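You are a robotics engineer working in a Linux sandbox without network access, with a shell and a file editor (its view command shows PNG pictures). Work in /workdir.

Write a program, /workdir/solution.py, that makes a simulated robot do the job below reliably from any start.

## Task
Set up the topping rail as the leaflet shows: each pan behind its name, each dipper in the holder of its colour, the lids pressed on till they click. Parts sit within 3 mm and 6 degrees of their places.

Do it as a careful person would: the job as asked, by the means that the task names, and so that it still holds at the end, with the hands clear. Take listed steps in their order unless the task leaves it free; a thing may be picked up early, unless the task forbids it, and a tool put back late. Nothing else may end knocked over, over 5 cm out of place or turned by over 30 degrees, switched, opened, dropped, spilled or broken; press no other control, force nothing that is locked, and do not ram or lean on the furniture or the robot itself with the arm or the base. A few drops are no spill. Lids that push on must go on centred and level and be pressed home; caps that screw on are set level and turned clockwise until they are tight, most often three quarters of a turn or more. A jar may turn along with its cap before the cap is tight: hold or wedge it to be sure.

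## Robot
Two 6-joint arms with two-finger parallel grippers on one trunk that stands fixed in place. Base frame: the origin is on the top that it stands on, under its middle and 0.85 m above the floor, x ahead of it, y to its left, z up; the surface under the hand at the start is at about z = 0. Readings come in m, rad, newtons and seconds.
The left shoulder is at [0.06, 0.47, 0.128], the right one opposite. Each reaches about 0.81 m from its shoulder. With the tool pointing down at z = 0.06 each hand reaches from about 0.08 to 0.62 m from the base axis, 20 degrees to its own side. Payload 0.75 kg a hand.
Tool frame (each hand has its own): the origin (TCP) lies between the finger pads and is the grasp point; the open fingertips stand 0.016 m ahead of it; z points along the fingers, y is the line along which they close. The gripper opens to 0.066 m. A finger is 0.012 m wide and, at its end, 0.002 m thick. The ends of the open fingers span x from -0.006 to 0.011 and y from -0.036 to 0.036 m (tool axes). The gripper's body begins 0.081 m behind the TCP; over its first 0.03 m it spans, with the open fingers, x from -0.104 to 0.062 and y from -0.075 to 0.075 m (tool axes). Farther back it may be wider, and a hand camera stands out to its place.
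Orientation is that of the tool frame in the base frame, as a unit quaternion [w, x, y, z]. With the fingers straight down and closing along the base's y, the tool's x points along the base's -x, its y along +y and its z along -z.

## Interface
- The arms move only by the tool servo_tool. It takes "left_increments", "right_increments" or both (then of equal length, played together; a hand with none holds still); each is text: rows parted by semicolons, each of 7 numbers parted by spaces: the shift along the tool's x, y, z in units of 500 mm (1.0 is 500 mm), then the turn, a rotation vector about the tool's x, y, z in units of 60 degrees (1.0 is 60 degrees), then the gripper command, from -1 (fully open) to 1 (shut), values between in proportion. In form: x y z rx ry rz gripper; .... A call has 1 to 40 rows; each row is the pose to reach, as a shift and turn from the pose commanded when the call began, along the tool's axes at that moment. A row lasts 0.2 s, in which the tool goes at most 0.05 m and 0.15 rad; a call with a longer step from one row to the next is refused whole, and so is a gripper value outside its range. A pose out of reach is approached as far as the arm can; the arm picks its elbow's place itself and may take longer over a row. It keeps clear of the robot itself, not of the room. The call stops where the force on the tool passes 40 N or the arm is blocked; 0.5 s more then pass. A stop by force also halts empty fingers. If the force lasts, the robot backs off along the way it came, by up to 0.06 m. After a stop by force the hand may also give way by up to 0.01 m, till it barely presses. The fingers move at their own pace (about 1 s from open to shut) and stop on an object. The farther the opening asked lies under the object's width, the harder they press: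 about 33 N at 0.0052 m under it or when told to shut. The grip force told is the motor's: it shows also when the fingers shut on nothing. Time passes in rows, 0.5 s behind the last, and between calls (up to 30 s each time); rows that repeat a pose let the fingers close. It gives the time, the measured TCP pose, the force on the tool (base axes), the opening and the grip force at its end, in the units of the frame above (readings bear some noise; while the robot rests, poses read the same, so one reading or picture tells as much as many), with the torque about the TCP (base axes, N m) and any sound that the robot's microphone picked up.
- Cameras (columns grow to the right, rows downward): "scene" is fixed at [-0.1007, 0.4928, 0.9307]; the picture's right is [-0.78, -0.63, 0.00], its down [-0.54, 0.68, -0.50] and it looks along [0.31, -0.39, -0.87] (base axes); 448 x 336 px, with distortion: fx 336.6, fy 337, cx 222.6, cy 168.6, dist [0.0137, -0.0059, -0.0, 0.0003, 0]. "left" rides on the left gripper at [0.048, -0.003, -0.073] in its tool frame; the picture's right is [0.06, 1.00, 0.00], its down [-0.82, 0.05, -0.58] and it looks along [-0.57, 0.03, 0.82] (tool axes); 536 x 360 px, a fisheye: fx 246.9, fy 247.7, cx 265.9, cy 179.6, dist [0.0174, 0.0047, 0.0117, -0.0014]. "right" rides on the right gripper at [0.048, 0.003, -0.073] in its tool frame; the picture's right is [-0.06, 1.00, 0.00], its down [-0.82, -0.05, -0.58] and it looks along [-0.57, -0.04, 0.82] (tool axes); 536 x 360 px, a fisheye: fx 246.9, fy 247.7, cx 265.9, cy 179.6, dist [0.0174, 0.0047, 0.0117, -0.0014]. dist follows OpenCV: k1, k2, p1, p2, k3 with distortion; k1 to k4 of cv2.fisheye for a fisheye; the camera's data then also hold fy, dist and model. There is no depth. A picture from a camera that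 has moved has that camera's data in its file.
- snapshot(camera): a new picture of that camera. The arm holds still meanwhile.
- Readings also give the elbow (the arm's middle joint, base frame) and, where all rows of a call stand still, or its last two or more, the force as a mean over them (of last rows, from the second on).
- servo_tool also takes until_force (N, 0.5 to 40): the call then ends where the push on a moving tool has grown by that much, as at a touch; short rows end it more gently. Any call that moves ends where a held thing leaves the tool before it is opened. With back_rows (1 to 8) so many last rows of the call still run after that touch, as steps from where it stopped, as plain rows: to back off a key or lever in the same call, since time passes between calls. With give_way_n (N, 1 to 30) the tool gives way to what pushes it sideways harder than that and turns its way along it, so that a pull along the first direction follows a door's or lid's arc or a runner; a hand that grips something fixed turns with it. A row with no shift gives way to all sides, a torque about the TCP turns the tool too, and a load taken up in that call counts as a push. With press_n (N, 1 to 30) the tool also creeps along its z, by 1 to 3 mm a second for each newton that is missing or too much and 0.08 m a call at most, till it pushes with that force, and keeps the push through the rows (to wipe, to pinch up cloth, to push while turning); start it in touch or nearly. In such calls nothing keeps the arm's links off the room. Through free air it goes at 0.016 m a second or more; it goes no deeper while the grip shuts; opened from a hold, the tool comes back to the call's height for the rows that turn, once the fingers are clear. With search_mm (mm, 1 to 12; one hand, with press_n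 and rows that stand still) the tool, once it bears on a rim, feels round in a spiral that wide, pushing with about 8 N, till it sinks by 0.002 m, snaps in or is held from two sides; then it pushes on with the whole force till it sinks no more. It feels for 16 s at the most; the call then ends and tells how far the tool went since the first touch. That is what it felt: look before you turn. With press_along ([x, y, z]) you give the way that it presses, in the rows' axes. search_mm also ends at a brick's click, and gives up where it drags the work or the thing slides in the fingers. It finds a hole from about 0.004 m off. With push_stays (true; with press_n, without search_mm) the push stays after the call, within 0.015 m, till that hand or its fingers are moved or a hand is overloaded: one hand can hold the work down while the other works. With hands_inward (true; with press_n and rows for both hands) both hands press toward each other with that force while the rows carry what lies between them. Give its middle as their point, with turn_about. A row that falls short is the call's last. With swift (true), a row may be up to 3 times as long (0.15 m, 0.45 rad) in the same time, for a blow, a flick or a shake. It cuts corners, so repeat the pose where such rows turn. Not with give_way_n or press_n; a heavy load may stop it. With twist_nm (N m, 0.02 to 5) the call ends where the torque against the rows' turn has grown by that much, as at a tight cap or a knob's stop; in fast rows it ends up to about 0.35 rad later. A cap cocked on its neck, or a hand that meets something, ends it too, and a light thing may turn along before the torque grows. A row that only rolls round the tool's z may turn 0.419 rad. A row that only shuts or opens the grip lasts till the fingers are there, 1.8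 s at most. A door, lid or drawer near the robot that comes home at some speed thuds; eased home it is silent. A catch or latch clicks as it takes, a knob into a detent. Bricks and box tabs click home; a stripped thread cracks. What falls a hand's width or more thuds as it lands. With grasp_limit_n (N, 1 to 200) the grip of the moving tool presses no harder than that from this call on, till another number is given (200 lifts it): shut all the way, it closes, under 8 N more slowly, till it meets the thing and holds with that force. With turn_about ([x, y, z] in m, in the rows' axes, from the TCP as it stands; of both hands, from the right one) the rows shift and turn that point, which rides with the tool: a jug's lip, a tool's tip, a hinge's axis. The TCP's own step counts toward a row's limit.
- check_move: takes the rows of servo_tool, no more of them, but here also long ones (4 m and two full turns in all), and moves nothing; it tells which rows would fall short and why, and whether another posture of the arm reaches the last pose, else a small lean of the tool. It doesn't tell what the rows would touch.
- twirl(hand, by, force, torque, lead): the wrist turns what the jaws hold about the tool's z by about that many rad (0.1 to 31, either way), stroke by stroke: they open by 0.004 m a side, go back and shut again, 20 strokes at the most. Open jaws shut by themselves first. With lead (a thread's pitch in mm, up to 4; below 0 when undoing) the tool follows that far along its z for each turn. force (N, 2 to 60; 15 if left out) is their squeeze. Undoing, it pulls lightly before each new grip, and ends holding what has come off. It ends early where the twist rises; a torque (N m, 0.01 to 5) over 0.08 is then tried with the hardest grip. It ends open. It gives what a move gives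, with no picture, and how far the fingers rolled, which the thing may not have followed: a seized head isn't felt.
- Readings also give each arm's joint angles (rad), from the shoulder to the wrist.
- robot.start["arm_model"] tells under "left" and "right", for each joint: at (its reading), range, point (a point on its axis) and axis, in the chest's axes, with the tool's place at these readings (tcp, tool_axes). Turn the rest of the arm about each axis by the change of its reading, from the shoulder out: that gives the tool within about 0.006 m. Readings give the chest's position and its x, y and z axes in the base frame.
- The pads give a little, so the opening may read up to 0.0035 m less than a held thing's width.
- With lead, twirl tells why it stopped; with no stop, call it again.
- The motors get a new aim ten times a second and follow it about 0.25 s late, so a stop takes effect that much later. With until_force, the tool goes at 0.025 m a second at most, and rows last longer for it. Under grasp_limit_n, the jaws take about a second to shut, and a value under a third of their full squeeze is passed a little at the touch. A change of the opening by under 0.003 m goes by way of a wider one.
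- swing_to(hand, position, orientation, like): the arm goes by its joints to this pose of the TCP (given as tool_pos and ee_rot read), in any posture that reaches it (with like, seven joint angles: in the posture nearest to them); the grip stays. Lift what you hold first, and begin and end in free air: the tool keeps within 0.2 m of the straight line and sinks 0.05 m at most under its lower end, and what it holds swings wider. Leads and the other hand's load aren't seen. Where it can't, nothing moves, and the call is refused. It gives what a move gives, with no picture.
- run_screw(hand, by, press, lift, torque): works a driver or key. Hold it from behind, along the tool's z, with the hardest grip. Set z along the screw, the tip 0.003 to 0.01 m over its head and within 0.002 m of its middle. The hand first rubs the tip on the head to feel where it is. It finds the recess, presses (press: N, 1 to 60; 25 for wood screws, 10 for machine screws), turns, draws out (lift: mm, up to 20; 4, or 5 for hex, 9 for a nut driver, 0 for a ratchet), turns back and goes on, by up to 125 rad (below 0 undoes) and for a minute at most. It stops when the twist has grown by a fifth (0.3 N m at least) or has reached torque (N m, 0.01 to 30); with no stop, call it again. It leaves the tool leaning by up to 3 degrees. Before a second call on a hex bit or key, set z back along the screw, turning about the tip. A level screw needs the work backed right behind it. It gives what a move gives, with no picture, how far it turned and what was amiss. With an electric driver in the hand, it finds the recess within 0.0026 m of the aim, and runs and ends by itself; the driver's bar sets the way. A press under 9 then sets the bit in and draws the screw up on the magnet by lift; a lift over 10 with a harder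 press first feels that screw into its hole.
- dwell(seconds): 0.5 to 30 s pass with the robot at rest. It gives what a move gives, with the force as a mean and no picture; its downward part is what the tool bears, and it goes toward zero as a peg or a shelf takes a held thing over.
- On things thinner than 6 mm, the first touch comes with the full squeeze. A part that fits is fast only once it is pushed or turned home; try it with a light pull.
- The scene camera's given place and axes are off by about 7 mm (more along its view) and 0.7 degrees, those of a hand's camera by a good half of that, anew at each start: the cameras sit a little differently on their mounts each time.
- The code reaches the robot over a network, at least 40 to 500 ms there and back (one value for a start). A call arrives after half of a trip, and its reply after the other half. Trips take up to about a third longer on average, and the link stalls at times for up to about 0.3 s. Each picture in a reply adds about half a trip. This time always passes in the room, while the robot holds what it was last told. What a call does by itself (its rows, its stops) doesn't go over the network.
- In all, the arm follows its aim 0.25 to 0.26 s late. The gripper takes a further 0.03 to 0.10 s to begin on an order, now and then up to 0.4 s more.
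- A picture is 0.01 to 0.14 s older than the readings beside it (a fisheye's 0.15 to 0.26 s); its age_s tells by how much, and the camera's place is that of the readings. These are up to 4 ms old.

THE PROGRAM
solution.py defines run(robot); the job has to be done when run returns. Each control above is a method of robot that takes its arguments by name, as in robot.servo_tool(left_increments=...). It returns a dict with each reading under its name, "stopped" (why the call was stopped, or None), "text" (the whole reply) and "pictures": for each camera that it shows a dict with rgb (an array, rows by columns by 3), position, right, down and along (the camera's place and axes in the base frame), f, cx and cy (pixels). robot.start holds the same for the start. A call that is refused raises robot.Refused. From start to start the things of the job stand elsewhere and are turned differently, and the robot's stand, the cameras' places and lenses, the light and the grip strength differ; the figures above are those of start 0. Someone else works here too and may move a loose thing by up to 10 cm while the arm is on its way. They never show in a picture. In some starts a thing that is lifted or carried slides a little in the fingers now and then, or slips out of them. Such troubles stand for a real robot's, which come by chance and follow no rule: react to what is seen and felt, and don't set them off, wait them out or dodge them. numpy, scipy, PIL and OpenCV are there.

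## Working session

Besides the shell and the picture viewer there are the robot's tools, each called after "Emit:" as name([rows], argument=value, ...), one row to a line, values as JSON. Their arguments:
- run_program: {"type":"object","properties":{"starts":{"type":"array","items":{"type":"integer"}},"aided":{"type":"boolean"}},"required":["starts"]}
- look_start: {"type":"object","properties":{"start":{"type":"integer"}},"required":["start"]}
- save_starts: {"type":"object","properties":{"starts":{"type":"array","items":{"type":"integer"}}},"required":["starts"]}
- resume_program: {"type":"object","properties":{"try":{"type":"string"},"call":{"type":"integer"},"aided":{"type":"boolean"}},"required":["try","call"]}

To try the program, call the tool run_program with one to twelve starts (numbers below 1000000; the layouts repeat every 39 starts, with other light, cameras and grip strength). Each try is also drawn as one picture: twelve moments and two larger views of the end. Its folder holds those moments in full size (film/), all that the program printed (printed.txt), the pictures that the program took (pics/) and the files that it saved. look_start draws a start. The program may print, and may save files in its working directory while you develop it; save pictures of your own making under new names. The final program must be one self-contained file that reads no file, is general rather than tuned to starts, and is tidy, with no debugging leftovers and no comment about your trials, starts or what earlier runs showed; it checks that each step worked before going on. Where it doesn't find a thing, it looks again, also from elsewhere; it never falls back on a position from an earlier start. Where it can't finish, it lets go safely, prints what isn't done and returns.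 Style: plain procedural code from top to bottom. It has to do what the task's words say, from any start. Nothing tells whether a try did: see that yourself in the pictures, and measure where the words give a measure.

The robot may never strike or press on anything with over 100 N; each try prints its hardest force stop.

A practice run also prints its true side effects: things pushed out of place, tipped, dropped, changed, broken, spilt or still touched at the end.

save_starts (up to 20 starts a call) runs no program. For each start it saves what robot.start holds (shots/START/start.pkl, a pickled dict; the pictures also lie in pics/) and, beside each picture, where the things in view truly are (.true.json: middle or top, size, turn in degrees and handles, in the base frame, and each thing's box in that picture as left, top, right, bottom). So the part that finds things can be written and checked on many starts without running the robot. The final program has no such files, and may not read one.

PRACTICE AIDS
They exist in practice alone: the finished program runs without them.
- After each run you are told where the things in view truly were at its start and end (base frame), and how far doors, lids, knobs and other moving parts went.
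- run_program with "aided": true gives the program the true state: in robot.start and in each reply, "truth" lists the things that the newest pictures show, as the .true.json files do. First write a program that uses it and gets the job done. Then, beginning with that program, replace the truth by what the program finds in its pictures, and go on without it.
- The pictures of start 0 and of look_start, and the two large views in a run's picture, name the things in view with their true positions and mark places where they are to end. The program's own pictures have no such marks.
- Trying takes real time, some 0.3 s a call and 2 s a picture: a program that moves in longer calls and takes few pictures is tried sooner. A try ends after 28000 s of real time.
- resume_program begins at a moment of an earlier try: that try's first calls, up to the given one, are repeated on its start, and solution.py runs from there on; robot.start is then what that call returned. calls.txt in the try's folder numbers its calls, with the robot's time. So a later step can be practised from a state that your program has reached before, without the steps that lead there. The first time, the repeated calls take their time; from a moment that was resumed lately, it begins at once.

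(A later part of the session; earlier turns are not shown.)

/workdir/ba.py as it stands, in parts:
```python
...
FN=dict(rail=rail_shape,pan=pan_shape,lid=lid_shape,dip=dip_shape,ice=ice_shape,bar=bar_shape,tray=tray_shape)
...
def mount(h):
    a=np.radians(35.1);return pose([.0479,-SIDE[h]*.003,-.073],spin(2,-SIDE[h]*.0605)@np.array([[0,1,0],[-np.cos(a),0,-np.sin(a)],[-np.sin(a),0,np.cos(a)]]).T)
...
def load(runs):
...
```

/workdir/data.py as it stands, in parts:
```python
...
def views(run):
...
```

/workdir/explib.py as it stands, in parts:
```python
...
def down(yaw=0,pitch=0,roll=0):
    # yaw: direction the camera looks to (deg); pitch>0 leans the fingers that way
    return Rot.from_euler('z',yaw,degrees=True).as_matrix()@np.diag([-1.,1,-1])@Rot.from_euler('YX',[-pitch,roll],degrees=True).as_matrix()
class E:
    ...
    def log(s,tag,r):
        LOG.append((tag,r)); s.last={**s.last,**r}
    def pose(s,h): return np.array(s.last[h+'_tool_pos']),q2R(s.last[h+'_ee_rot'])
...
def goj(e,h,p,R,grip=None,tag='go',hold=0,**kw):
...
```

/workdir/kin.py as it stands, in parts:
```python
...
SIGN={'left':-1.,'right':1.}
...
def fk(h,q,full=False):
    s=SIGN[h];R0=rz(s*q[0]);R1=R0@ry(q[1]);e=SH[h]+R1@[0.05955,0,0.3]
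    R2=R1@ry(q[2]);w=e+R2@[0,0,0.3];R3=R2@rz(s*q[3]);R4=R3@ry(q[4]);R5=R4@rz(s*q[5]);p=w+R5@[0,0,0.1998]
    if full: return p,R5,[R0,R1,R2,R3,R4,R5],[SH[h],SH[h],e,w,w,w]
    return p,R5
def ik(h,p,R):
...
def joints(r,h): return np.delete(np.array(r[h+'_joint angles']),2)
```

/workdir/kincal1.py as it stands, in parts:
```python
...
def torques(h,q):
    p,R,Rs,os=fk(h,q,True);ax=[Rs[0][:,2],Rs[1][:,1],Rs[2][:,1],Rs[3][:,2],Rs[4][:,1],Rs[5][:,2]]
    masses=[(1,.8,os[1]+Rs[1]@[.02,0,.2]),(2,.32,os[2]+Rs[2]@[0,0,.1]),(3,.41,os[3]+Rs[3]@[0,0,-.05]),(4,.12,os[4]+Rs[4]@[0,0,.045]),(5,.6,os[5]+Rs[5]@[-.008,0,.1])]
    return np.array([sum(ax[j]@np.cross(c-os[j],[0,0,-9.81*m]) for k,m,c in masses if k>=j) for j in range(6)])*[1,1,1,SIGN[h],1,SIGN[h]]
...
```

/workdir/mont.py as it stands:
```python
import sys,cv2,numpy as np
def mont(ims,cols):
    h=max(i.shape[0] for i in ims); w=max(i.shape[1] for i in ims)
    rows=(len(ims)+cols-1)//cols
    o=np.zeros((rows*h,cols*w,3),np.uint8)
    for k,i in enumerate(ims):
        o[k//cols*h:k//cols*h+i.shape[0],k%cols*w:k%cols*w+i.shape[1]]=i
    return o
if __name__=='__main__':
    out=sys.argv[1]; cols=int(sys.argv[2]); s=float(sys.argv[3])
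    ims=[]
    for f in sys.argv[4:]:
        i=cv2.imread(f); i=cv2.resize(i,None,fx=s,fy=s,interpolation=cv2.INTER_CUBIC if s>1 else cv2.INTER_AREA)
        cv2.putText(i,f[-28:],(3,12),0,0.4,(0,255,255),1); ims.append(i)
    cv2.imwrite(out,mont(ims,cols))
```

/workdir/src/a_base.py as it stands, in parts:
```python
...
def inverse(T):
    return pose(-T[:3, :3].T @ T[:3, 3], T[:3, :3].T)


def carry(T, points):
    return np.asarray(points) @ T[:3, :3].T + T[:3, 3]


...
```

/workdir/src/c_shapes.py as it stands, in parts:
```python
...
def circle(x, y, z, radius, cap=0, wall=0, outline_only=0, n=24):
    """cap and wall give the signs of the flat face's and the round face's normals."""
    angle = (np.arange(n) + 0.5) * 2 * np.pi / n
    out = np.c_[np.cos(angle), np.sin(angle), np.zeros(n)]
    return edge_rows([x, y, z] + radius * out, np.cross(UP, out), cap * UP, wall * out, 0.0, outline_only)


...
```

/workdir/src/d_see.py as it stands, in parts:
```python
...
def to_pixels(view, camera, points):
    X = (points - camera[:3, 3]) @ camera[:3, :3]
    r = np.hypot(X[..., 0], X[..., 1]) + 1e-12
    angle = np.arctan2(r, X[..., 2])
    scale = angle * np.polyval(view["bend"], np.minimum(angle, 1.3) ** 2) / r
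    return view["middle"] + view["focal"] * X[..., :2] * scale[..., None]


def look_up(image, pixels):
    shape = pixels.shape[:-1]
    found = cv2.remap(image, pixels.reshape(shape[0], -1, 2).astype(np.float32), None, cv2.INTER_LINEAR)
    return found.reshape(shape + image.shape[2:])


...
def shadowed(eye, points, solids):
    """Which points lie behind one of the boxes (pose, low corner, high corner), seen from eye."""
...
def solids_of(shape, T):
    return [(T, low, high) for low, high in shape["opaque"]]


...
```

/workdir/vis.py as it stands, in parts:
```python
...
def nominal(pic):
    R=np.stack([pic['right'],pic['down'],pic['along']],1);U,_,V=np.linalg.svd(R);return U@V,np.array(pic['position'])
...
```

```bash
cd /workdir
cat > exp5.py <<'EOF'
def run(robot):
    e=E(robot);rng=np.random.default_rng(2);out=[]
    def step(h,q,hold,tag):
        p,R=fk(h,q);r=goj(e,h,p,R,hold=hold);out.append((tag,h,q.copy(),ik(h,*e.pose(h)),joints(r,h),r['time'],r[h+'_force']))
    try:
        for h,p,R in (('left',[.33,.1,.2],down(20)),('right',[.3,-.3,.2],down(-30,15))):
            q=ik(h,p,R);step(h,q,2,'go')
            for k in range(3):
                r=robot.dwell(seconds=1);e.log('dw',r);out.append(('dwell',h,q.copy(),ik(h,*e.pose(h)),joints(r,h),r['time'],r[h+'_force']))
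            for s in (1,-1):
                for k in range(14):
                    q=q+s*np.array([.002,.002,.002,.004,.004,.004]);step(h,q,0,'ramp')
            for k in range(25):
                q1=q+rng.normal(size=6)*[.008,.008,.008,.015,.015,.015];step(h,q1,int(rng.integers(3)),'rand')
            for k in range(6):
                q1=q+rng.normal(size=6)*.03;p0,R0=e.cmd[h];rows=[]
                for a in (0,1,-.75,.55,-.4,.25,-.15,0):
                    a,B=fk(h,q1+a*np.array([.02,.02,-.02,.03,.03,.03]));rows.append(np.r_[R0.T@(a-p0)/0.5,Rot.from_matrix(R0.T@B).as_rotvec()/np.radians(60),-1])
                try: r=robot.servo_tool(**{h+'_increments':';'.join(' '.join('%.5f'%v for v in row) for row in rows)})
                except robot.Refused: continue
                e.cmd[h]=fk(h,q1);e.log('d',r);out.append(('dither',h,q1,ik(h,*e.pose(h)),joints(r,h),r['time'],r[h+'_force']))
                pic=robot.snapshot(camera=h)['pictures'][h];out.append(('pic',h,{k:v for k,v in pic.items() if k!='rgb'}))
            goj(e,h,[.3,-.3*SIGN[h],.25],down(0))
    finally:
        pickle.dump(out,open('fr.pkl','wb'))
EOF
cat kin.py explib.py exp5.py > solution.py
```

```text
(no output)
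```

Emit:
run_program(starts=[0,7,13])

```text
start 0: the program ran to its end; ended at 147 s after 140 calls; force stops 0; side effects: none; picture: runs/008_start0/film.png
truly, at the start (base frame, m): topping rail middle [0.335, 0.041, 0.043], turned -90.0 degrees; tapioca pan middle [0.421, 0.324, 0.033], turned -78.0 degrees; dipper middle [0.3, -0.161, 0.064], turned -89.0 degrees; mango jelly pan middle [0.244, 0.435, 0.033], turned -82.0 degrees; dipper middle [0.362, -0.16, 0.064], turned -89.0 degrees; red bean pan middle [0.398, 0.452, 0.033], turned -79.0 degrees; dipper middle [0.238, -0.162, 0.064], turned -89.0 degrees; ice pack middle [0.133, 0.103, 0.011], turned -58.0 degrees; support bar middle [0.289, -0.219, 0.013], turned -89.0 degrees; ice pack middle [0.481, 0.029, 0.011], turned -82.0 degrees; support bar middle [0.144, -0.228, 0.007], turned -176.0 degrees; pan lid middle [0.447, -0.211, 0.02], turned -89.0 degrees; pan lid middle [0.43, -0.315, 0.02], turned 90.0 degrees; pan lid middle [0.292, -0.344, 0.02], turned -89.0 degrees; right topping tray middle [0.36, -0.263, 0.005], turned -89.0 degrees; left topping tray middle [0.33, 0.379, 0.005], turned -80.0 degrees
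truly, at the end (base frame, m): topping rail middle [0.335, 0.041, 0.043], turned -90.0 degrees; tapioca pan middle [0.421, 0.324, 0.033], turned -78.0 degrees; dipper middle [0.3, -0.161, 0.064], turned -89.0 degrees; mango jelly pan middle [0.244, 0.435, 0.033], turned -82.0 degrees; dipper middle [0.362, -0.16, 0.064], turned -89.0 degrees; red bean pan middle [0.398, 0.452, 0.033], turned -79.0 degrees; dipper middle [0.238, -0.162, 0.064], turned -89.0 degrees; ice pack middle [0.133, 0.103, 0.011], turned -58.0 degrees; support bar middle [0.289, -0.219, 0.013], turned -89.0 degrees; ice pack middle [0.481, 0.029, 0.011], turned -82.0 degrees; support bar middle [0.144, -0.228, 0.007], turned -176.0 degrees; pan lid middle [0.447, -0.211, 0.02], turned -89.0 degrees; pan lid middle [0.43, -0.315, 0.02], turned 90.0 degrees; pan lid middle [0.292, -0.344, 0.02], turned -89.0 degrees; right topping tray middle [0.36, -0.263, 0.005], turned -89.0 degrees; left topping tray middle [0.33, 0.379, 0.005], turned -80.0 degrees

start 7: the program ran to its end; ended at 176 s after 140 calls; force stops 0; side effects: none; picture: runs/008_start7/film.png
truly, at the start (base frame, m): topping rail middle [0.3, -0.057, 0.043], turned -89.0 degrees; tapioca pan middle [0.447, 0.198, 0.033], turned -81.0 degrees; dipper middle [0.268, -0.257, 0.064], turned -89.0 degrees; mango jelly pan middle [0.276, 0.318, 0.033], turned -85.0 degrees; dipper middle [0.33, -0.256, 0.064], turned -89.0 degrees; red bean pan middle [0.431, 0.327, 0.033], turned -82.0 degrees; dipper middle [0.206, -0.258, 0.064], turned -89.0 degrees; ice pack middle [0.333, 0.189, 0.017], turned -83.0 degrees; support bar middle [0.474, -0.618, 0.007], turned 113.0 degrees; ice pack middle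 [0.255, 0.179, 0.017], turned -83.0 degrees; support bar middle [0.098, -0.125, 0.007], turned 123.0 degrees; pan lid middle [0.415, -0.307, 0.02], turned -89.0 degrees; pan lid middle [0.429, -0.439, 0.02], turned 101.0 degrees; pan lid middle [0.275, -0.422, 0.02], turned 137.0 degrees; right topping tray middle [0.328, -0.359, 0.005], turned -89.0 degrees; left topping tray middle [0.359, 0.258, 0.005], turned -83.0 degrees
truly, at the end (base frame, m): topping rail middle [0.3, -0.057, 0.043], turned -89.0 degrees; tapioca pan middle [0.447, 0.198, 0.033], turned -81.0 degrees; dipper middle [0.268, -0.257, 0.064], turned -89.0 degrees; mango jelly pan middle [0.276, 0.318, 0.033], turned -85.0 degrees; dipper middle [0.33, -0.256, 0.064], turned -89.0 degrees; red bean pan middle [0.431, 0.327, 0.033], turned -82.0 degrees; dipper middle [0.206, -0.258, 0.064], turned -89.0 degrees; ice pack middle [0.333, 0.189, 0.017], turned -83.0 degrees; support bar middle [0.474, -0.618, 0.007], turned 113.0 degrees; ice pack middle [0.255, 0.179, 0.017], turned -83.0 degrees; support bar middle [0.098, -0.125, 0.007], turned 123.0 degrees; pan lid middle [0.415, -0.307, 0.02], turned -89.0 degrees; pan lid middle [0.429, -0.439, 0.02], turned 101.0 degrees; pan lid middle [0.275, -0.422, 0.02], turned 137.0 degrees; right topping tray middle [0.328, -0.359, 0.005], turned -89.0 degrees; left topping tray middle [0.359, 0.258, 0.005], turned -83.0 degrees

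start 13: the program ran to its end; ended at 135 s after 140 calls; force stops 0; side effects: none; picture: runs/008_start13/film.png
truly, at the start (base frame, m): topping rail middle [0.334, -0.054, 0.043], turned -91.0 degrees; tapioca pan middle [0.418, 0.199, 0.033], turned -96.0 degrees; dipper middle [0.299, -0.282, 0.064], turned -89.0 degrees; mango jelly pan middle [0.282, 0.358, 0.033], turned -100.0 degrees; dipper middle [0.361, -0.281, 0.064], turned -89.0 degrees; red bean pan middle [0.435, 0.327, 0.033], turned -97.0 degrees; dipper middle [0.237, -0.283, 0.064], turned -89.0 degrees; ice pack middle [0.125, 0.038, 0.011], turned -119.0 degrees; support bar middle [0.288, -0.34, 0.013], turned -89.0 degrees; ice pack middle [0.154, 0.259, 0.015], turned -105.0 degrees; support bar middle [0.13, -0.291, 0.007], turned 3.0 degrees; pan lid middle [0.446, -0.333, 0.02], turned -89.0 degrees; pan lid middle [0.448, -0.455, 0.02], turned -89.0 degrees; pan lid middle [0.301, -0.476, 0.02], turned 77.0 degrees; right topping tray middle [0.359, -0.384, 0.005], turned -89.0 degrees; left topping tray middle [0.348, 0.278, 0.005], turned -98.0 degrees
truly, at the end (base frame, m): topping rail middle [0.334, -0.054, 0.043], turned -91.0 degrees; tapioca pan middle [0.418, 0.199, 0.033], turned -96.0 degrees; dipper middle [0.299, -0.282, 0.064], turned -89.0 degrees; mango jelly pan middle [0.282, 0.358, 0.033], turned -100.0 degrees; dipper middle [0.361, -0.281, 0.064], turned -89.0 degrees; red bean pan middle [0.435, 0.327, 0.033], turned -97.0 degrees; dipper middle [0.237, -0.283, 0.064], turned -89.0 degrees; ice pack middle [0.125, 0.038, 0.011], turned -119.0 degrees; support bar middle [0.288, -0.34, 0.013], turned -89.0 degrees; ice pack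 middle [0.154, 0.259, 0.015], turned -105.0 degrees; support bar middle [0.13, -0.291, 0.007], turned 3.0 degrees; pan lid middle [0.446, -0.333, 0.02], turned -89.0 degrees; pan lid middle [0.448, -0.455, 0.02], turned -89.0 degrees; pan lid middle [0.301, -0.476, 0.02], turned 77.0 degrees; left topping tray middle [0.348, 0.278, 0.005], turned -98.0 degrees; right topping tray middle [0.359, -0.384, 0.005], turned -89.0 degrees
```

```bash
cd /workdir && cat > t.py <<'EOF'
import pickle,numpy as np
from ba import *
from kincal1 import torques
np.set_printoptions(precision=1,suppress=True,linewidth=200)
for s in (0,7,13):
    O=pickle.load(open(f'runs/008_start{s}/fr.pkl','rb'))
    for h in HANDS:
        R=[o for o in O if o[1]==h];print(s,h,'tau',torques(h,R[0][2]))
        if s==0:
            q0=R[0][2]
            for o in R:
                if o[0] in('go','dwell','ramp'): print(o[0],(o[2]-q0)*1e3,'read',(o[3]-q0)*1e3,'cmd-read',(o[2]-o[3])*1e3,o[6])
        d=np.array([o[2]-o[3] for o in R if o[0]=='rand'])*1e3;print(' rand min',d.min(0),'max',d.max(0))
        d=np.array([o[2]-o[3] for o in R if o[0]=='dither'])*1e3
        if len(d): print(' dither',d.mean(0),d.std(0))
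        d=[]
        for a,o in zip(R,R[1:]):
            if o[0]=='pic':
                Rn,cn=nominal(o[2]);T=pose(cn,Rn)@inverse(mount(h));d.append((kin.ik(h,T[:3,3],T[:3,:3])-a[3])*1e3)
        if d: print(' pic-read',np.mean(d,0),np.std(d,0))
EOF
python3 t.py
```

```text
0 left tau [ 0.   6.4  3.4  0.   0.  -0. ]
go [0. 0. 0. 0. 0. 0.] read [ -6.3 -12.9  26.    0.9  -5.9  -7.7] cmd-read [  6.3  12.9 -26.   -0.9   5.9   7.7] [-8.0, 11.2, -3.8]
dwell [0. 0. 0. 0. 0. 0.] read [ -6.3 -11.5  23.2   0.9  -4.5  -7.6] cmd-read [  6.3  11.5 -23.2  -0.9   4.5   7.6] [-7.5, 10.6, -3.9]
dwell [0. 0. 0. 0. 0. 0.] read [ -5.6 -11.1  22.2  -0.9  -4.9  -7. ] cmd-read [  5.6  11.1 -22.2   0.9   4.9   7. ] [-7.4, 9.3, -3.6]
dwell [0. 0. 0. 0. 0. 0.] read [ -5.2 -10.8  21.4  -2.7  -5.3  -6.6] cmd-read [  5.2  10.8 -21.4   2.7   5.3   6.6] [-6.0, 8.5, -2.5]
ramp [2. 2. 2. 4. 4. 4.] read [ -0.7 -12.2  23.6  -1.8  -7.8  -2.1] cmd-read [  2.7  14.2 -21.6   5.8  11.8   6.1] [-4.5, 7.0, -2.2]
ramp [4. 4. 4. 8. 8. 8.] read [-1.5 -7.3 19.5  6.4 -2.4  3.6] cmd-read [  5.5  11.3 -15.5   1.6  10.4   4.4] [-5.0, 6.9, -3.0]
ramp [ 6.  6.  6. 12. 12. 12.] read [ 3.3 -3.9 21.8  6.5  0.8  8.4] cmd-read [  2.7   9.9 -15.8   5.5  11.2   3.6] [-8.5, 12.5, -5.3]
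ramp [ 8.  8.  8. 16. 16. 16.] read [ 3.7  0.5 17.3 13.9 13.3  9. ] cmd-read [ 4.3  7.5 -9.3  2.1  2.7  7. ] [-9.0, 12.9, -6.2]
ramp [10. 10. 10. 20. 20. 20.] read [ 4.   2.5 17.8 19.4 17.9  9.5] cmd-read [ 6.   7.5 -7.8  0.6  2.1 10.5] [-7.9, 11.7, -5.6]
ramp [12. 12. 12. 24. 24. 24.] read [11.1  5.6 17.5 19.1 21.1 24.8] cmd-read [ 0.9  6.4 -5.5  4.9  2.9 -0.8] [-8.1, 10.9, -4.5]
ramp [14. 14. 14. 28. 28. 28.] read [10.6  6.3 16.7 26.3 24.7 24.7] cmd-read [ 3.4  7.7 -2.7  1.7  3.3  3.3] [-4.5, 6.4, -2.3]
ramp [16. 16. 16. 32. 32. 32.] read [15.7  8.9 16.1 25.1 35.1 29.8] cmd-read [ 0.3  7.1 -0.1  6.9 -3.1  2.2] [-6.4, 8.9, -3.6]
ramp [18. 18. 18. 36. 36. 36.] read [16.9  9.5 18.1 30.9 34.9 37.5] cmd-read [ 1.1  8.5 -0.1  5.1  1.1 -1.5] [-3.6, 5.7, -0.5]
ramp [20. 20. 20. 40. 40. 40.] read [16.6 14.6 17.9 39.3 40.4 39.5] cmd-read [ 3.4  5.4  2.1  0.7 -0.4  0.5] [-1.2, 3.5, 1.1]
ramp [22. 22. 22. 44. 44. 44.] read [23.3 15.7 18.  38.1 42.6 44.2] cmd-read [-1.3  6.3  4.   5.9  1.4 -0.2] [4.0, -3.8, 4.3]
ramp [24. 24. 24. 48. 48. 48.] read [22.9 15.2 22.2 45.5 42.2 45.9] cmd-read [1.1 8.8 1.8 2.5 5.8 2.1] [0.7, -2.8, 2.5]
ramp [26. 26. 26. 52. 52. 52.] read [24.5 14.4 26.6 46.1 42.8 53.8] cmd-read [ 1.5 11.6 -0.6  5.9  9.2 -1.8] [1.4, -1.9, 3.7]
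ramp [28. 28. 28. 56. 56. 56.] read [24.6 20.6 24.6 52.1 54.5 52.3] cmd-read [3.4 7.4 3.4 3.9 1.5 3.7] [-2.5, 4.1, -0.3]
ramp [26. 26. 26. 52. 52. 52.] read [24.8 23.3 26.3 52.3 54.5 52.3] cmd-read [ 1.2  2.7 -0.3 -0.3 -2.5 -0.3] [-0.9, 2.2, 1.1]
ramp [24. 24. 24. 48. 48. 48.] read [24.6 23.9 24.  45.  53.1 51.9] cmd-read [-0.6  0.1  0.   3.  -5.1 -3.9] [-7.2, 11.6, -5.9]
ramp [22. 22. 22. 44. 44. 44.] read [24.4 24.9 16.  45.2 53.9 43.7] cmd-read [-2.4 -2.9  6.  -1.2 -9.9  0.3] [-6.5, 7.7, -3.6]
ramp [20. 20. 20. 40. 40. 40.] read [21.6 24.6 15.7 46.5 46.5 42.7] cmd-read [-1.6 -4.6  4.3 -6.5 -6.5 -2.7] [0.8, -1.9, 0.5]
ramp [18. 18. 18. 36. 36. 36.] read [21.9 24.9 15.5 36.5 44.1 42.6] cmd-read [-3.9 -6.9  2.5 -0.5 -8.1 -6.6] [-2.7, 2.1, -2.7]
ramp [16. 16. 16. 32. 32. 32.] read [18.  24.6 12.  36.  43.5 38.7] cmd-read [ -2.   -8.6   4.   -4.  -11.5  -6.7] [-5.4, 8.3, -5.9]
ramp [14. 14. 14. 28. 28. 28.] read [18.3 25.6  9.6 25.7 38.2 32.3] cmd-read [ -4.3 -11.6   4.4   2.3 -10.2  -4.3] [-1.1, 3.4, -3.9]
ramp [12. 12. 12. 24. 24. 24.] read [15.  25.4  9.8 25.2 29.4 28.9] cmd-read [ -3.  -13.4   2.2  -1.2  -5.4  -4.9] [3.8, -6.4, 1.0]
ramp [10. 10. 10. 20. 20. 20.] read [12.6 23.5 12.1 24.  21.9 26.4] cmd-read [ -2.6 -13.5  -2.1  -4.   -1.9  -6.4] [2.7, -3.4, -1.0]
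ramp [ 8.  8.  8. 16. 16. 16.] read [12.3 22.9 11.9 14.9 18.6 25.8] cmd-read [ -4.3 -14.9  -3.9   1.1  -2.6  -9.8] [5.3, -6.2, -0.4]
ramp [ 6.  6.  6. 12. 12. 12.] read [ 9.9 23.1  7.3 14.4 18.5 13.2] cmd-read [ -3.9 -17.1  -1.3  -2.4  -6.5  -1.2] [0.5, -1.9, -3.2]
ramp [4. 4. 4. 8. 8. 8.] read [ 9.1 22.5  7.3  7.  11.2 12.3] cmd-read [ -5.1 -18.5  -3.3   1.   -3.2  -4.3] [4.7, -5.4, -1.3]
ramp [2. 2. 2. 4. 4. 4.] read [ 6.  23.7  4.4  6.8  8.5  9.1] cmd-read [ -4.  -21.7  -2.4  -2.8  -4.5  -5.1] [3.2, -4.5, -3.1]
ramp [0. 0. 0. 0. 0. 0.] read [ 4.1 18.   6.7  2.2  3.1  7.1] cmd-read [ -4.1 -18.   -6.7  -2.2  -3.1  -7.1] [5.0, -7.9, -0.5]
 rand min [ -3.3 -16.3 -15.2  -3.5 -11.   -8.1] max [ 5.2 10.8  9.1  5.7 10.4  8.8]
 dither [-0.  -6.9  0.   2.3 -0.5 -0.6] [1.8 6.6 4.8 1.5 3.1 3.5]
 pic-read [ 2.8  0.2  0.4 -0.7 -1.   2.8] [0.5 1.2 1.8 0.5 1.2 1.2]
0 right tau [0.  2.9 3.5 0.2 0.  0. ]
go [0. 0. 0. 0. 0. 0.] read [-2.6  9.4 -4.5  8.3 -3.7 -8.7] cmd-read [ 2.6 -9.4  4.5 -8.3  3.7  8.7] [6.3, 7.6, 3.2]
dwell [0. 0. 0. 0. 0. 0.] read [-2.9  8.7 -3.5  8.3 -4.  -8.9] cmd-read [ 2.9 -8.7  3.5 -8.3  4.   8.9] [6.2, 6.7, 3.0]
dwell [0. 0. 0. 0. 0. 0.] read [-3.1  8.5 -3.3  8.3 -4.1 -9.1] cmd-read [ 3.1 -8.5  3.3 -8.3  4.1  9.1] [5.3, 6.6, 2.2]
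dwell [0. 0. 0. 0. 0. 0.] read [-3.1  8.  -2.9  8.3 -4.1 -9.1] cmd-read [ 3.1 -8.   2.9 -8.3  4.1  9.1] [4.3, 6.0, 1.9]
ramp [2. 2. 2. 4. 4. 4.] read [-2.7  7.8 -3.6  7.2 -0.3 -0.8] cmd-read [ 4.7 -5.8  5.6 -3.2  4.3  4.8] [7.4, 7.2, 1.3]
ramp [4. 4. 4. 8. 8. 8.] read [ 2.8  5.5  1.5  8.3  4.5 10.6] cmd-read [ 1.2 -1.5  2.5 -0.3  3.5 -2.6] [6.4, 4.2, 2.4]
ramp [ 6.  6.  6. 12. 12. 12.] read [ 2.   7.6  1.4 16.3  9.1 12.1] cmd-read [ 4.  -1.6  4.6 -4.3  2.9 -0.1] [2.7, 2.5, -1.0]
ramp [ 8.  8.  8. 16. 16. 16.] read [ 7.4  6.2  4.  16.1  9.2 17.6] cmd-read [ 0.6  1.8  4.  -0.1  6.8 -1.6] [3.7, 2.4, 0.9]
ramp [10. 10. 10. 20. 20. 20.] read [ 8.9  6.8  4.6 22.5 17.9 14.7] cmd-read [ 1.1  3.2  5.4 -2.5  2.1  5.3] [2.3, 1.9, 0.8]
ramp [12. 12. 12. 24. 24. 24.] read [ 8.2  7.7  4.4 24.2 23.6 23.4] cmd-read [ 3.8  4.3  7.6 -0.2  0.4  0.6] [0.3, -0.1, 0.5]
ramp [14. 14. 14. 28. 28. 28.] read [10.2  7.2  7.8 31.2 24.8 24.4] cmd-read [ 3.8  6.8  6.2 -3.2  3.2  3.6] [1.1, 1.3, 3.8]
ramp [16. 16. 16. 32. 32. 32.] read [16.9  5.6 18.5 32.5 22.6 30.2] cmd-read [-0.9 10.4 -2.5 -0.5  9.4  1.8] [2.9, 2.8, 3.3]
ramp [18. 18. 18. 36. 36. 36.] read [20.6  7.1 17.7 32.6 28.3 43.6] cmd-read [-2.6 10.9  0.3  3.4  7.7 -7.6] [1.3, -0.5, 2.4]
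ramp [20. 20. 20. 40. 40. 40.] read [21.8 10.7 18.5 40.8 34.6 40.7] cmd-read [-1.8  9.3  1.5 -0.8  5.4 -0.7] [-0.6, -0.7, 0.6]
ramp [22. 22. 22. 44. 44. 44.] read [21.5 11.  18.7 41.8 37.5 48.3] cmd-read [ 0.5 11.   3.3  2.2  6.5 -4.3] [2.4, 0.0, 1.7]
ramp [24. 24. 24. 48. 48. 48.] read [22.1 15.4 18.7 50.  44.2 49.3] cmd-read [ 1.9  8.6  5.3 -2.   3.8 -1.3] [0.5, -2.5, 1.4]
ramp [26. 26. 26. 52. 52. 52.] read [24.5 17.3 19.4 51.8 51.6 48.9] cmd-read [1.5 8.7 6.6 0.2 0.4 3.1] [0.1, -0.7, 3.1]
ramp [28. 28. 28. 56. 56. 56.] read [25.  18.  25.5 61.  53.7 47.9] cmd-read [ 3.  10.   2.5 -5.   2.3  8.1] [-1.9, -1.4, -0.1]
ramp [26. 26. 26. 52. 52. 52.] read [26.  17.5 27.1 52.8 51.5 53.1] cmd-read [-0.   8.5 -1.1 -0.8  0.5 -1.1] [2.4, 1.6, 3.8]
ramp [24. 24. 24. 48. 48. 48.] read [25.2 19.5 25.1 53.7 54.  51.9] cmd-read [-1.2  4.5 -1.1 -5.7 -6.  -3.9] [-0.4, -2.5, 0.3]
ramp [22. 22. 22. 44. 44. 44.] read [23.2 20.5 23.8 50.8 49.7 44.4] cmd-read [-1.2  1.5 -1.8 -6.8 -5.7 -0.4] [0.0, 0.7, -0.1]
ramp [20. 20. 20. 40. 40. 40.] read [21.7 19.3 24.6 42.5 47.9 42.5] cmd-read [-1.7  0.7 -4.6 -2.5 -7.9 -2.5] [-2.6, -2.1, -4.1]
ramp [18. 18. 18. 36. 36. 36.] read [19.1 19.6 23.3 42.3 44.2 42.7] cmd-read [-1.1 -1.6 -5.3 -6.3 -8.2 -6.7] [-0.5, 1.8, -2.6]
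ramp [16. 16. 16. 32. 32. 32.] read [14.5 18.7 23.3 40.3 37.9 30.7] cmd-read [ 1.5 -2.7 -7.3 -8.3 -5.9  1.3] [0.5, 0.7, -2.5]
ramp [14. 14. 14. 28. 28. 28.] read [13.  18.  22.  32.2 33.3 30.9] cmd-read [ 1.  -4.  -8.  -4.2 -5.3 -2.9] [1.3, 1.2, -5.0]
ramp [12. 12. 12. 24. 24. 24.] read [14.3 16.1 20.4 27.8 27.5 26.8] cmd-read [-2.3 -4.1 -8.4 -3.8 -3.5 -2.8] [1.6, 2.5, -3.7]
ramp [10. 10. 10. 20. 20. 20.] read [ 9.8 15.4 17.5 26.1 24.3 20.6] cmd-read [ 0.2 -5.4 -7.5 -6.1 -4.3 -0.6] [0.4, 2.0, -3.0]
ramp [ 8.  8.  8. 16. 16. 16.] read [ 9.2  8.6 18.1 16.3 18.2 17.8] cmd-read [ -1.2  -0.6 -10.1  -0.3  -2.2  -1.8] [2.3, 2.8, -2.8]
ramp [ 6.  6.  6. 12. 12. 12.] read [ 7.   9.9 13.  17.4 19.4 12.8] cmd-read [-1.  -3.9 -7.  -5.4 -7.4 -0.8] [-0.4, 0.3, -4.2]
ramp [4. 4. 4. 8. 8. 8.] read [ 3.8  4.6 12.4 15.9 14.2  5.9] cmd-read [ 0.2 -0.6 -8.4 -7.9 -6.2  2.1] [1.4, 3.4, -1.0]
ramp [2. 2. 2. 4. 4. 4.] read [-0.1  5.   8.8 15.3 13.9  3.8] cmd-read [  2.1  -3.   -6.8 -11.3  -9.9   0.2] [-1.6, 0.2, -4.2]
ramp [0. 0. 0. 0. 0. 0.] read [0.9 3.8 8.8 4.6 4.8 3.6] cmd-read [-0.9 -3.8 -8.8 -4.6 -4.8 -3.6] [2.1, 2.8, -2.8]
 rand min [ -8.1 -10.8 -11.5  -9.7  -5.8 -10.3] max [ 4.9 16.8  8.8  2.1  4.8  6.4]
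 dither [-1.7 -0.9  0.1 -2.5  0.4 -1.2] [1.7 2.4 1.7 1.7 1.5 3.1]
 pic-read [ 0.3  1.3 -1.5 -1.4 -1.  -0.2] [1.1 0.7 1.  1.  1.  2. ]
7 left tau [ 0.   6.4  3.4  0.   0.  -0. ]
 rand min [ -3.7 -14.7 -14.6  -9.   -7.6  -7.6] max [ 4.8 11.2  6.4  5.6  9.8  7.6]
 dither [ 0.9 -1.7 -5.5 -1.5  3.2  1.9] [0.9 4.4 2.1 1.  2.5 2.1]
 pic-read [-2.3  5.1 -6.3  1.3  0.7 -3.4] [0.3 0.7 1.1 0.8 1.1 0.9]
7 right tau [0.  2.9 3.5 0.2 0.  0. ]
 rand min [ -6.7 -11.5 -14.2  -6.1  -6.5 -17. ] max [ 5.1 12.2  5.7  7.2  8.6  6.1]
 dither [-2.8 -2.4  0.7  1.  -0.4 -3.4] [0.7 1.2 0.8 0.5 1.1 1.5]
 pic-read [ 2.7 -0.5 -0.  -1.3  2.5  1.8] [0.9 0.8 0.9 0.8 1.  1.6]
13 left tau [ 0.   6.4  3.4  0.   0.  -0. ]
 rand min [ -6.2 -22.2 -15.2  -4.3  -6.8  -9. ] max [ 4.6 10.6 11.7  7.5 10.8  8.1]
 dither [ 0.6 -9.4  3.3  1.5 -1.2  1.7] [0.7 3.2 3.6 1.3 3.1 1.1]
 pic-read [ 2.7 -0.1  2.   1.3 -1.7  2.6] [0.3 0.6 1.1 0.8 1.1 1. ]
13 right tau [0.  2.9 3.5 0.2 0.  0. ]
 rand min [ -9.6  -8.6 -11.5  -3.1  -7.7 -10.2] max [ 2.  11.5  7.9  9.1  7.   5.7]
 dither [-2.5 -0.5 -0.2  2.4  1.  -2.8] [2.4 2.2 3.1 1.3 2.5 4.7]
 pic-read [-0.8  3.2 -3.4  0.5  1.3 -2.1] [1.  0.5 0.9 0.7 0.9 1. ]
```

```bash
cd /workdir && cat > t.py <<'EOF'
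import pickle,numpy as np
from ba import *
np.set_printoptions(precision=1,suppress=True,linewidth=200)
F=lambda h,q:pose(*kin.fk(h,q))
O=pickle.load(open(f'runs/008_start7/fr.pkl','rb'));R=[o for o in O if o[1]=='right'];q0=R[0][2]
for o in R[:22]: print(o[0],(o[2]-q0)[[0,3]]*1e3,'joints',(o[4]-q0)*1e3,'pose-joints',gap(F('right',o[3]),F('right',o[4]))*1e3,'pose-cmd',gap(F('right',o[3]),F('right',o[2]))*1e3,o[5])
for s in (40,41,42):
    V=data.views(f'007_start{s}')
    for h in HANDS:
        d=[];e=[];f=[]
        for v in V:
            if v['cam']==h:
                Rn,cn=nominal(v['pic']);T=pose(cn,Rn)@inverse(mount(h));g=gap(T,pose(v['p'],v['R']));d.append(g);e.append(np.r_[g[:3]@v['R'],g[3:]@v['R']]);f.append(gap(T,F(h,v['q'])))
        print(s,h,'base',np.mean(d,0)*1e3,np.std(d,0)*1e3,'tool',np.mean(e,0)*1e3,np.std(e,0)*1e3,'vs joints',np.mean(f,0)*1e3,np.std(f,0)*1e3)
EOF
python3 t.py
```

```text
go [0. 0.] joints [-2.   8.9 -6.   2.9  0.7  0.7] pose-joints [-0.5 -0.1 -0.1 -0.3 -0.2 -2.1] pose-cmd [ 0.8  1.1 -1.  -0.7  4.3 -5.4] 90.3
dwell [0. 0.] joints [-2.   6.9 -4.   2.9  0.7  0.7] pose-joints [-0.3  0.1 -0.3 -0.4  0.1  0.3] pose-cmd [ 0.6  0.9 -1.2 -0.9  4.6 -2.9] 92.2
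dwell [0. 0.] joints [-2.   6.9 -4.   2.9  0.7  0.7] pose-joints [-0.4  0.  -0.4 -0.4  0.1  0.3] pose-cmd [ 0.5  0.8 -1.3 -0.9  4.6 -2.9] 94.0
dwell [0. 0.] joints [-2.   6.9 -2.   2.9 -0.3  0.7] pose-joints [-0.3  0.1  0.1  0.3 -0.7  0.1] pose-cmd [ 0.4  0.7 -1.4 -0.9  4.6 -2.9] 95.9
ramp [2. 4.] joints [ 2.   6.9 -2.   2.9 -0.3  4.7] pose-joints [ 0.  -0.3 -0.2 -0.6 -0.1 -0.1] pose-cmd [ 1.7  1.1 -0.3  1.1 -3.1  0.5] 96.9
ramp [4. 8.] joints [2.  5.9 1.  9.9 0.7 6.7] pose-joints [-0.1  0.1 -0.1 -0.1 -1.7  1.2] pose-cmd [ 1.5  1.6  0.3  6.9 -5.7  2. ] 97.9
ramp [ 6. 12.] joints [ 5.   5.9  3.   9.9  4.7 16.7] pose-joints [ 0.2  0.2  0.2  0.2 -0.1  0.1] pose-cmd [ 2.1  1.2  1.3  7.  -9.1 -3.4] 99.0
ramp [ 8. 16.] joints [11.   5.9  3.   9.9  9.7 18.7] pose-joints [ 0.2 -0.3 -0.1  0.1 -0.1 -3.3] pose-cmd [  2.1   1.3   2.4   5.9 -13.9  -0.5] 100.1
ramp [10. 20.] joints [11.   5.9  5.  18.9 11.7 18.7] pose-joints [ 0.3 -0.3 -0.  -0.7  0.4 -1.9] pose-cmd [  2.1   1.6   2.7  10.7 -12.    2.4] 101.1
ramp [12. 24.] joints [12.   5.9 10.  18.9 16.7 27.7] pose-joints [0.3 0.1 0.5 0.7 0.  0.4] pose-cmd [  2.1   0.6   3.1   8.9 -14.5  -0.7] 102.3
ramp [14. 28.] joints [12.   5.9 10.  27.9 20.7 27.7] pose-joints [ 0.3 -0.1  0.2  1.9 -2.  -1.3] pose-cmd [  2.    0.8   3.7  15.6 -15.2  -1.3] 103.4
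ramp [16. 32.] joints [16.   6.9 10.  27.9 26.7 28.7] pose-joints [ 0.1  0.1 -0.2 -0.  -0.5 -2. ] pose-cmd [  2.    1.    4.4  11.2 -16.8   3. ] 104.4
ramp [18. 36.] joints [16.   8.9 12.  37.9 30.7 34.7] pose-joints [-0.  -0.  -0.1 -2.4  0.3  1.5] pose-cmd [  1.4   1.2   4.1  13.4 -12.1   1.6] 105.5
ramp [20. 40.] joints [16.  10.9 14.  39.9 33.7 35.7] pose-joints [ 0.1 -0.2 -0.2 -3.3 -0.4  0.7] pose-cmd [  2.3   0.5   4.1  11.4 -14.3   2.3] 106.5
ramp [22. 44.] joints [21.  13.9 17.  39.9 39.7 39.7] pose-joints [-0.1  0.1  0.1  0.7 -0.5  0. ] pose-cmd [  1.8   0.5   4.    9.8 -14.6   4.9] 107.7
ramp [24. 48.] joints [21.  15.9 19.  49.9 42.7 42.7] pose-joints [ 0.1 -0.2 -0.2 -1.5  0.3 -1.5] pose-cmd [ 1.6  0.7  3.3 12.3 -9.9  1.5] 108.8
ramp [26. 52.] joints [23.  15.9 24.  49.9 42.7 46.7] pose-joints [ 0.  -0.3 -0.2 -0.3 -2.3 -2.2] pose-cmd [  2.    0.    3.2  13.1 -17.2   2.3] 109.9
ramp [28. 56.] joints [30.  19.9 24.  49.9 51.7 58.7] pose-joints [-0.1  0.1 -0.2  0.6  1.2 -0.8] pose-cmd [  1.4   0.8   3.3   8.7 -14.6   0.6] 110.9
ramp [26. 52.] joints [30.  20.9 26.  49.9 51.7 58.7] pose-joints [-0.   0.5 -0.1 -1.2  0.4  0.8] pose-cmd [-0.6  0.9  1.4  2.1 -5.9 -1.3] 112.0
ramp [24. 48.] joints [28.  22.9 26.  51.9 47.7 47.7] pose-joints [ 0.2 -0.2  0.7 -1.1 -1.6 -1.9] pose-cmd [-1.4  0.8  0.2  0.9  1.7  1.7] 113.0
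ramp [22. 44.] joints [25.  22.9 26.  49.9 46.7 46.7] pose-joints [ 0.3  0.2  0.6  1.5 -0.3 -0.3] pose-cmd [-2.1  0.5 -1.   0.3  8.7 -1.6] 114.1
ramp [20. 40.] joints [25.  20.9 24.  41.9 46.7 46.7] pose-joints [ 0.1 -0.2 -0.6 -0.7 -1.  -1.9] pose-cmd [-2.5 -0.5 -2.1 -7.   7.  -5.2] 115.1
40 left base [-1.  -0.6 -0.3 -0.2 -0.1 -0.4] [0.4 0.3 0.2 0.9 1.9 0.7] tool [-0.1 -0.4  0.3  0.6 -0.3  0.5] [1.  0.6 0.2 1.2 1.7 0.6] vs joints [-1.  -0.6 -0.3 -0.3 -0.4  0.1] [0.4 0.3 0.3 1.  1.6 0.9]
40 right base [ 0.7  0.3 -1.2 -0.1 -0.2  0.8] [0.7 0.5 0.2 0.5 0.8 1. ] tool [-1.1 -0.2  1.   0.3 -0.  -0.8] [0.4 0.4 0.2 0.6 0.8 1. ] vs joints [ 0.6  0.5 -1.1  0.2 -0.3  0.2] [0.8 0.5 0.4 0.9 1.3 0.6]
41 left base [-1.1  0.6 -0.4  1.5 -0.9 -0.1] [0.2 0.3 0.2 0.8 0.8 1. ] tool [ 0.3  0.1  0.4 -0.5  0.1  0. ] [0.8 0.9 0.3 1.3 1.4 1.1] vs joints [-1.   0.6 -0.2  1.  -1.5  0.8] [0.2 0.3 0.2 0.6 0.9 1.1]
41 right base [ 0.8 -0.1  0.   1.8 -1.3  1.3] [0.2 0.3 0.1 0.9 1.1 0.7] tool [-0.3 -0.1 -0.1 -0.2  0.1 -1.4] [0.6 0.5 0.2 2.1 1.5 0.7] vs joints [ 0.8 -0.1  0.1  1.6 -1.2  0.4] [0.3 0.4 0.2 1.2 0.9 1.2]
42 left base [ 0.1 -1.4 -0.4  0.5 -1.  -0. ] [0.3 0.2 0.2 0.9 0.6 0.7] tool [-0.6 -0.3  0.2 -0.4 -0.1 -0. ] [0.9 1.  0.3 0.8 1.3 0.7] vs joints [ 0.1 -1.6 -0.4  0.  -1.3  1. ] [0.3 0.3 0.2 0.9 0.8 0.8]
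42 right base [ 0.1  0.7  0.1  0.6 -1.2  1.5] [0.2 0.2 0.1 0.8 0.8 0.9] tool [-0.3  0.1 -0.1  0.3 -0.4 -1.4] [0.4 0.5 0.2 1.3 1.2 0.9] vs joints [ 0.1  0.7  0.1  0.2 -1.8  0.5] [0.3 0.2 0.3 0.7 1.2 0.8]
```

```bash
cd /workdir
cat > t.py <<'EOF'
from ba import *
D,GEO=pickle.load(open('ba1.pkl','rb'));np.set_printoptions(precision=0)
for name,(V,O) in D.items():
  for h in HANDS:
    out={}
    for v in V:
        if v['hand']!=h or v['score2']<.68: continue
        im=cv2.blur(v['rgb'],(2,2)).astype(np.float32);S=[s for o in O if o['kind']=='rail' for s in solids_of(FN['rail'](GEO['rail']),o['T'])]
        for k,o in enumerate(O):
            if np.linalg.norm(o['T'][:2,3]-v['cam'][:2,3])>.22: continue
            g=np.mgrid[-1:1:5j,-1:1:5j].reshape(2,-1).T;ring=lambda x:circle(x,-.06,.033,.0225)[:,:3]
            P={'pan':[(o['name'][:3],np.c_[g*[.025,.035],[.029]*25])],'ice':[('ice',np.c_[g*[.04,.02],[.022]*25])],'lid':[('white',np.c_[g*[.003,.015],[.026]*25])],'dip':[('dip%d'%k,np.c_[g[:,:1]*.003,[.018]*25,.1+g[:,1:]*.008])],'rail':[('ringR',ring(.09)),('ringY',ring(0))],'tray':[('tray',np.c_[g*[.12,.14],[.006]*25])]}.get(o['kind'],[])
            for n,p in P:
                X=carry(o['T'],p);uv=to_pixels(v,v['cam'],X)[:,None];ok=(look_up(v['clear'],uv)[:,0]>.99)&~shadowed(v['cam'][:3,3],X,S)
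                if ok.sum()>15: out.setdefault(n,[]).append(np.median(look_up(im,uv)[ok,0],0))
        out.setdefault('grey',[]).append(np.median(im[v['clear']>0],0))
    print(name,h[0],' '.join(n+str(np.median(out[n],0).astype(int)).replace('  ',' ').replace('[ ','[') for n in sorted(out)))
EOF
python3 t.py
```

```text
40 l grey[70 91 82] ice[47 94 155] man[87 64 5] red[45 22 23] ringR[66 27 29] ringY[74 61 22] tap[13 12 12] tray[53 86 58]
40 r dip2[20 23 23] dip4[145 119 25] dip6[69 22 22] grey[87 99 87] tray[59 103 68] white[172 179 187]
41 l grey[87 93 81] ice[61 113 163] man[101 68  5] red[57 34 31] ringR[82 40 42] ringY[122 93 42] tap[13 10 8] tray[57 79 52]
41 r dip2[25 28 25] dip4[141 111 23] dip6[89 30 20] grey[92 106 89] ringR[72 28 26] ringY[89 69 22] tray[76 124 76] white[186 187 181]
42 l grey[71 84 78] ice[46 97 154] man[110 75 13] red[42 17 16] ringR[32 14 14] ringY[39 29 11] tap[16 14 14] tray[60 85 64]
42 r dip2[17 20 18] dip4[110 88 14] dip6[59 19 15] grey[86 97 90] ice[50 100 162] ringY[87 70 25] tray[74 112 85] white[179 184 191]
46 l grey[91 103 101] ice[52 110 180] man[121 85 16] red[56 29 30] ringR[87 58 68] ringY[123 100 66] tap[27 25 26] tray[57 94 72]
46 r dip2[19 21 23] dip4[135 108 21] dip6[86 31 31] grey[95 112 95] ringR[72 29 31] ringY[100 81 37] tray[79 128 89] white[189 194 199]
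58 l grey[78 90 75] ice[49 101 154] man[111 79  9] red[50 20 18] ringR[73 33 32] ringY[85 66 26] tap[22 20 18] tray[63 89 58]
58 r dip2[23 25 22] dip4[133 100 24] dip6[96 28 18] grey[99 107 87] tray[87 126 86] white[199 195 188]
60 l grey[90 95 94] ice[52 105 178] man[114 74  8] red[58 25 27] ringR[97 40 50] ringY[133 106 55] tap[19 16 18] tray[70 97 79]
60 r dip2[25 27 26] dip4[147 114 19] dip6[108 34 34] grey[89 100 85] ice[42 96 158] ringR[75 32 34] ringY[101 78 30] tray[75 119 82] white[177 177 184]
67 l grey[68 81 71] ice[45 93 144] man[94 64 7] red[39 18 17] tap[16 15 15] tray[51 78 54]
67 r dip2[16 19 18] dip4[101 83 10] dip6[81 22 20] grey[83 99 81] ringR[75 33 34] ringY[102 85 38] tray[62 103 68] white[166 171 171]
74 l grey[79 92 82] ice[44 93 145] man[106 73  9] red[44 21 19] ringR[80 37 39] ringY[113 88 46] tap[16 13 12] tray[56 82 51]
74 r dip2[44 41 42] dip4[155 115 17] dip6[118 31 26] grey[106 113 84] ringR[94 37 35] ringY[111 85 31] tray[84 117 79] white[202 191 185]
0 l dip2[22 20 17] dip6[78 19 17] grey[99 93 82] ice[45 81 123] man[113 67  3] red[65 30 27] ringR[99 45 47] ringY[135 95 33] tap[17 13 9] tray[75 92 63]
0 r dip2[20 18 16] dip4[101 71  9] dip6[77 20 14] grey[86 87 74] ice[40 81 122] ringR[85 31 28] ringY[110 81 27] tray[66 98 60] white[194 178 171]
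7 l dip4[147 114 18] grey[118 120 118] ice[48 109 176] ringR[109 54 60] ringY[143 116 63]
7 r dip2[25 26 24] dip4[121 92 16] dip6[95 28 26] grey[110 107 103] ice[45 100 159] ringR[118 52 55] ringY[138 111 47]
13 l grey[93 102 98] ice[56 104 161] ringR[89 41 45] ringY[115 95 41] tap[17 17 16]
13 r dip2[22 27 23] dip4[100 81 20] dip6[68 24 22] grey[94 104 103] ice[65 118 184] ringR[98 44 47] ringY[114 96 47] white[221 230 239]
```

```bash
cd /workdir && cat > t.py <<'EOF'
import json,glob,numpy as np
names=set()
for s in range(39):
    T={}
    for f in glob.glob(f'shots/{s}/pics/*.true.json'):
        for t in json.load(open(f))['things']: T[(t['name'],tuple(np.round(t['centre'],2)))]=t;names.add(t['name'])
    g=lambda k:[t for t in T.values() if k in t['name']]
    f=lambda L:' '.join('(%d %d %d)'%(t['centre'][0]*1e3,t['centre'][1]*1e3,t['yaw']) for t in L)
    print(s,'rail',f(g('rail')[:1]),'leaf',f(g('leaflet')[:1]),'pit',f(g('pitcher')),'ice',f(g('ice')),'bar',f(g('bar')))
    if s==0: print(g('leaflet'),g('pitcher'))
print(names)
EOF
python3 t.py
```

```text
0 rail (335 41 -90) leaf  pit  ice (133 103 -58) (481 29 -82) bar (289 -219 -89) (144 -228 -176)
[] []
1 rail (326 23 177) leaf  pit  ice (273 210 -92) (115 34 72) bar (290 -335 81) (62 -278 54)
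2 rail (350 44 -90) leaf  pit  ice (57 290 103) (112 138 -140) bar (576 -356 -45) (230 -261 95)
3 rail (294 -111 90) leaf  pit (566 438 -111) (549 444 -111) ice (247 142 -97) (45 -152 -56) bar (226 -418 -89) (227 -460 -89)
4 rail (341 39 -89) leaf  pit  ice (284 307 -89) (142 111 112) bar (291 -278 -110) (158 -101 2)
5 rail (346 43 -96) leaf  pit  ice (109 125 -163) (191 326 -98) bar (168 -31 -140) (242 -446 86)
6 rail (356 -14 -86) leaf  pit  ice (312 229 -87) (136 129 -30) bar (183 -3 64) (136 -99 -128)
7 rail (300 -57 -89) leaf  pit  ice (333 189 -83) (255 179 -83) bar (474 -618 113) (98 -125 123)
8 rail (304 -113 -96) leaf  pit (566 438 -111) (549 444 -111) ice (232 127 -92) (154 130 -92) bar (58 -228 -128) (292 -450 -175)
9 rail (348 -122 -91) leaf  pit (616 438 -111) (599 444 -111) ice (164 -128 -104) (131 56 123) bar (262 -414 -80) (506 -141 7)
10 rail (367 -69 -88) leaf  pit  ice (292 194 -72) (218 170 -72) bar (280 -329 -96) (163 -40 -21)
11 rail (327 36 99) leaf  pit  ice (96 101 -21) (263 284 -92) bar (275 -220 -90) (145 -81 21)
12 rail (335 -61 -95) leaf  pit  ice (274 245 -114) (202 277 -114) bar (132 -215 -149) (454 -558 74)
13 rail (334 -54 -91) leaf  pit  ice (125 38 -119) (154 259 -105) bar (288 -340 -89) (130 -291 3)
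14 rail (387 -57 -93) leaf  pit  ice (116 -1 64) (265 235 33) bar (289 -335 -90) (124 -155 -4)
15 rail (346 37 -89) leaf  pit  ice (251 290 -77) (144 103 97) bar (135 -47 -139) (128 -180 -26)
16 rail (290 -118 -92) leaf  pit (566 438 -111) (549 444 -111) ice (177 124 -55) (93 -52 90) bar (94 -272 135) (438 -235 35)
17 rail (323 35 -89) leaf (628 88 -96) pit  ice (132 68 127) (195 316 -96) bar (103 -128 -88) (278 -277 -75)
18 rail (353 30 -90) leaf  pit  ice (149 82 140) (222 286 -90) bar (107 -65 -91) (282 -291 -84)
19 rail (324 13 178) leaf  pit  ice (325 271 -91) (72 159 -77) bar (614 -222 30) (217 -271 64)
20 rail (340 40 -90) leaf  pit  ice (523 -5 -87) (118 150 -168) bar (118 -64 -83) (250 -307 149)
21 rail (325 48 -92) leaf  pit  ice (284 307 -96) (148 -36 52) bar (491 46 -160) (113 -212 169)
22 rail (340 -60 -90) leaf  pit  ice (169 62 114) (386 457 32) bar (265 -332 -109) (153 -305 162)
23 rail (315 51 -90) leaf  pit  ice (466 -5 -73) (118 105 -51) bar (119 -201 137) (536 -243 -173)
24 rail (355 -65 -89) leaf  pit  ice (340 180 -91) (141 194 -79) bar (291 -369 77) (122 -117 -86)
25 rail (351 -52 -89) leaf  pit  ice (123 176 -95) (157 -20 55) bar (412 -580 -78) (139 -246 90)
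26 rail (347 -64 -85) leaf  pit  ice (157 55 -175) (134 -120 -50) bar (275 -320 -90) (405 -611 111)
27 rail (378 -12 -88) leaf  pit  ice (305 223 -92) (102 -13 -102) bar (287 -286 -87) (222 -64 -173)
28 rail (266 -49 -21) leaf  pit  ice (266 225 -176) (36 200 122) bar (211 -370 -87) (66 -345 -95)
29 rail (364 36 -94) leaf  pit  ice (310 280 -90) (131 58 150) bar (140 -197 155) (319 -479 -65)
30 rail (344 50 -87) leaf  pit  ice (499 135 -101) (73 102 -1) bar (203 -65 20) (239 -279 -92)
31 rail (366 -17 -92) leaf  pit  ice (128 219 -67) (145 45 151) bar (91 -130 -167) (283 -316 -93)
32 rail (320 -21 -89) leaf  pit  ice (330 236 -86) (134 58 118) bar (280 -318 -82) (137 -135 47)
33 rail (291 -110 -90) leaf  pit  ice (469 -44 87) (113 5 -97) bar (239 -393 122) (467 -221 -2)
34 rail (354 30 -89) leaf (648 73 -92) pit  ice (302 291 -82) (146 -13 -49) bar (131 -212 -148) (279 -281 95)
35 rail (343 32 -87) leaf  pit  ice (318 288 -84) (140 90 -39) bar (510 -42 178) (346 -512 55)
36 rail (327 34 -95) leaf  pit  ice (104 -6 71) (269 318 -17) bar (495 -47 142) (279 -286 -97)
37 rail (293 -65 -85) leaf  pit  ice (245 182 -87) (22 -146 -108) bar (449 -73 11) (107 -302 -8)
38 rail (350 0 -89) leaf  pit  ice (295 241 -94) (144 41 -143) bar (127 -303 -171) (169 -50 -103)
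{'support bar', 'pan lid', 'tapioca pan', 'water pitcher lid', 'red bean pan', 'right topping tray', 'mango jelly pan', 'water pitcher', 'ice pack', 'topping rail leaflet', 'topping rail', 'left topping tray', 'dipper'}
```

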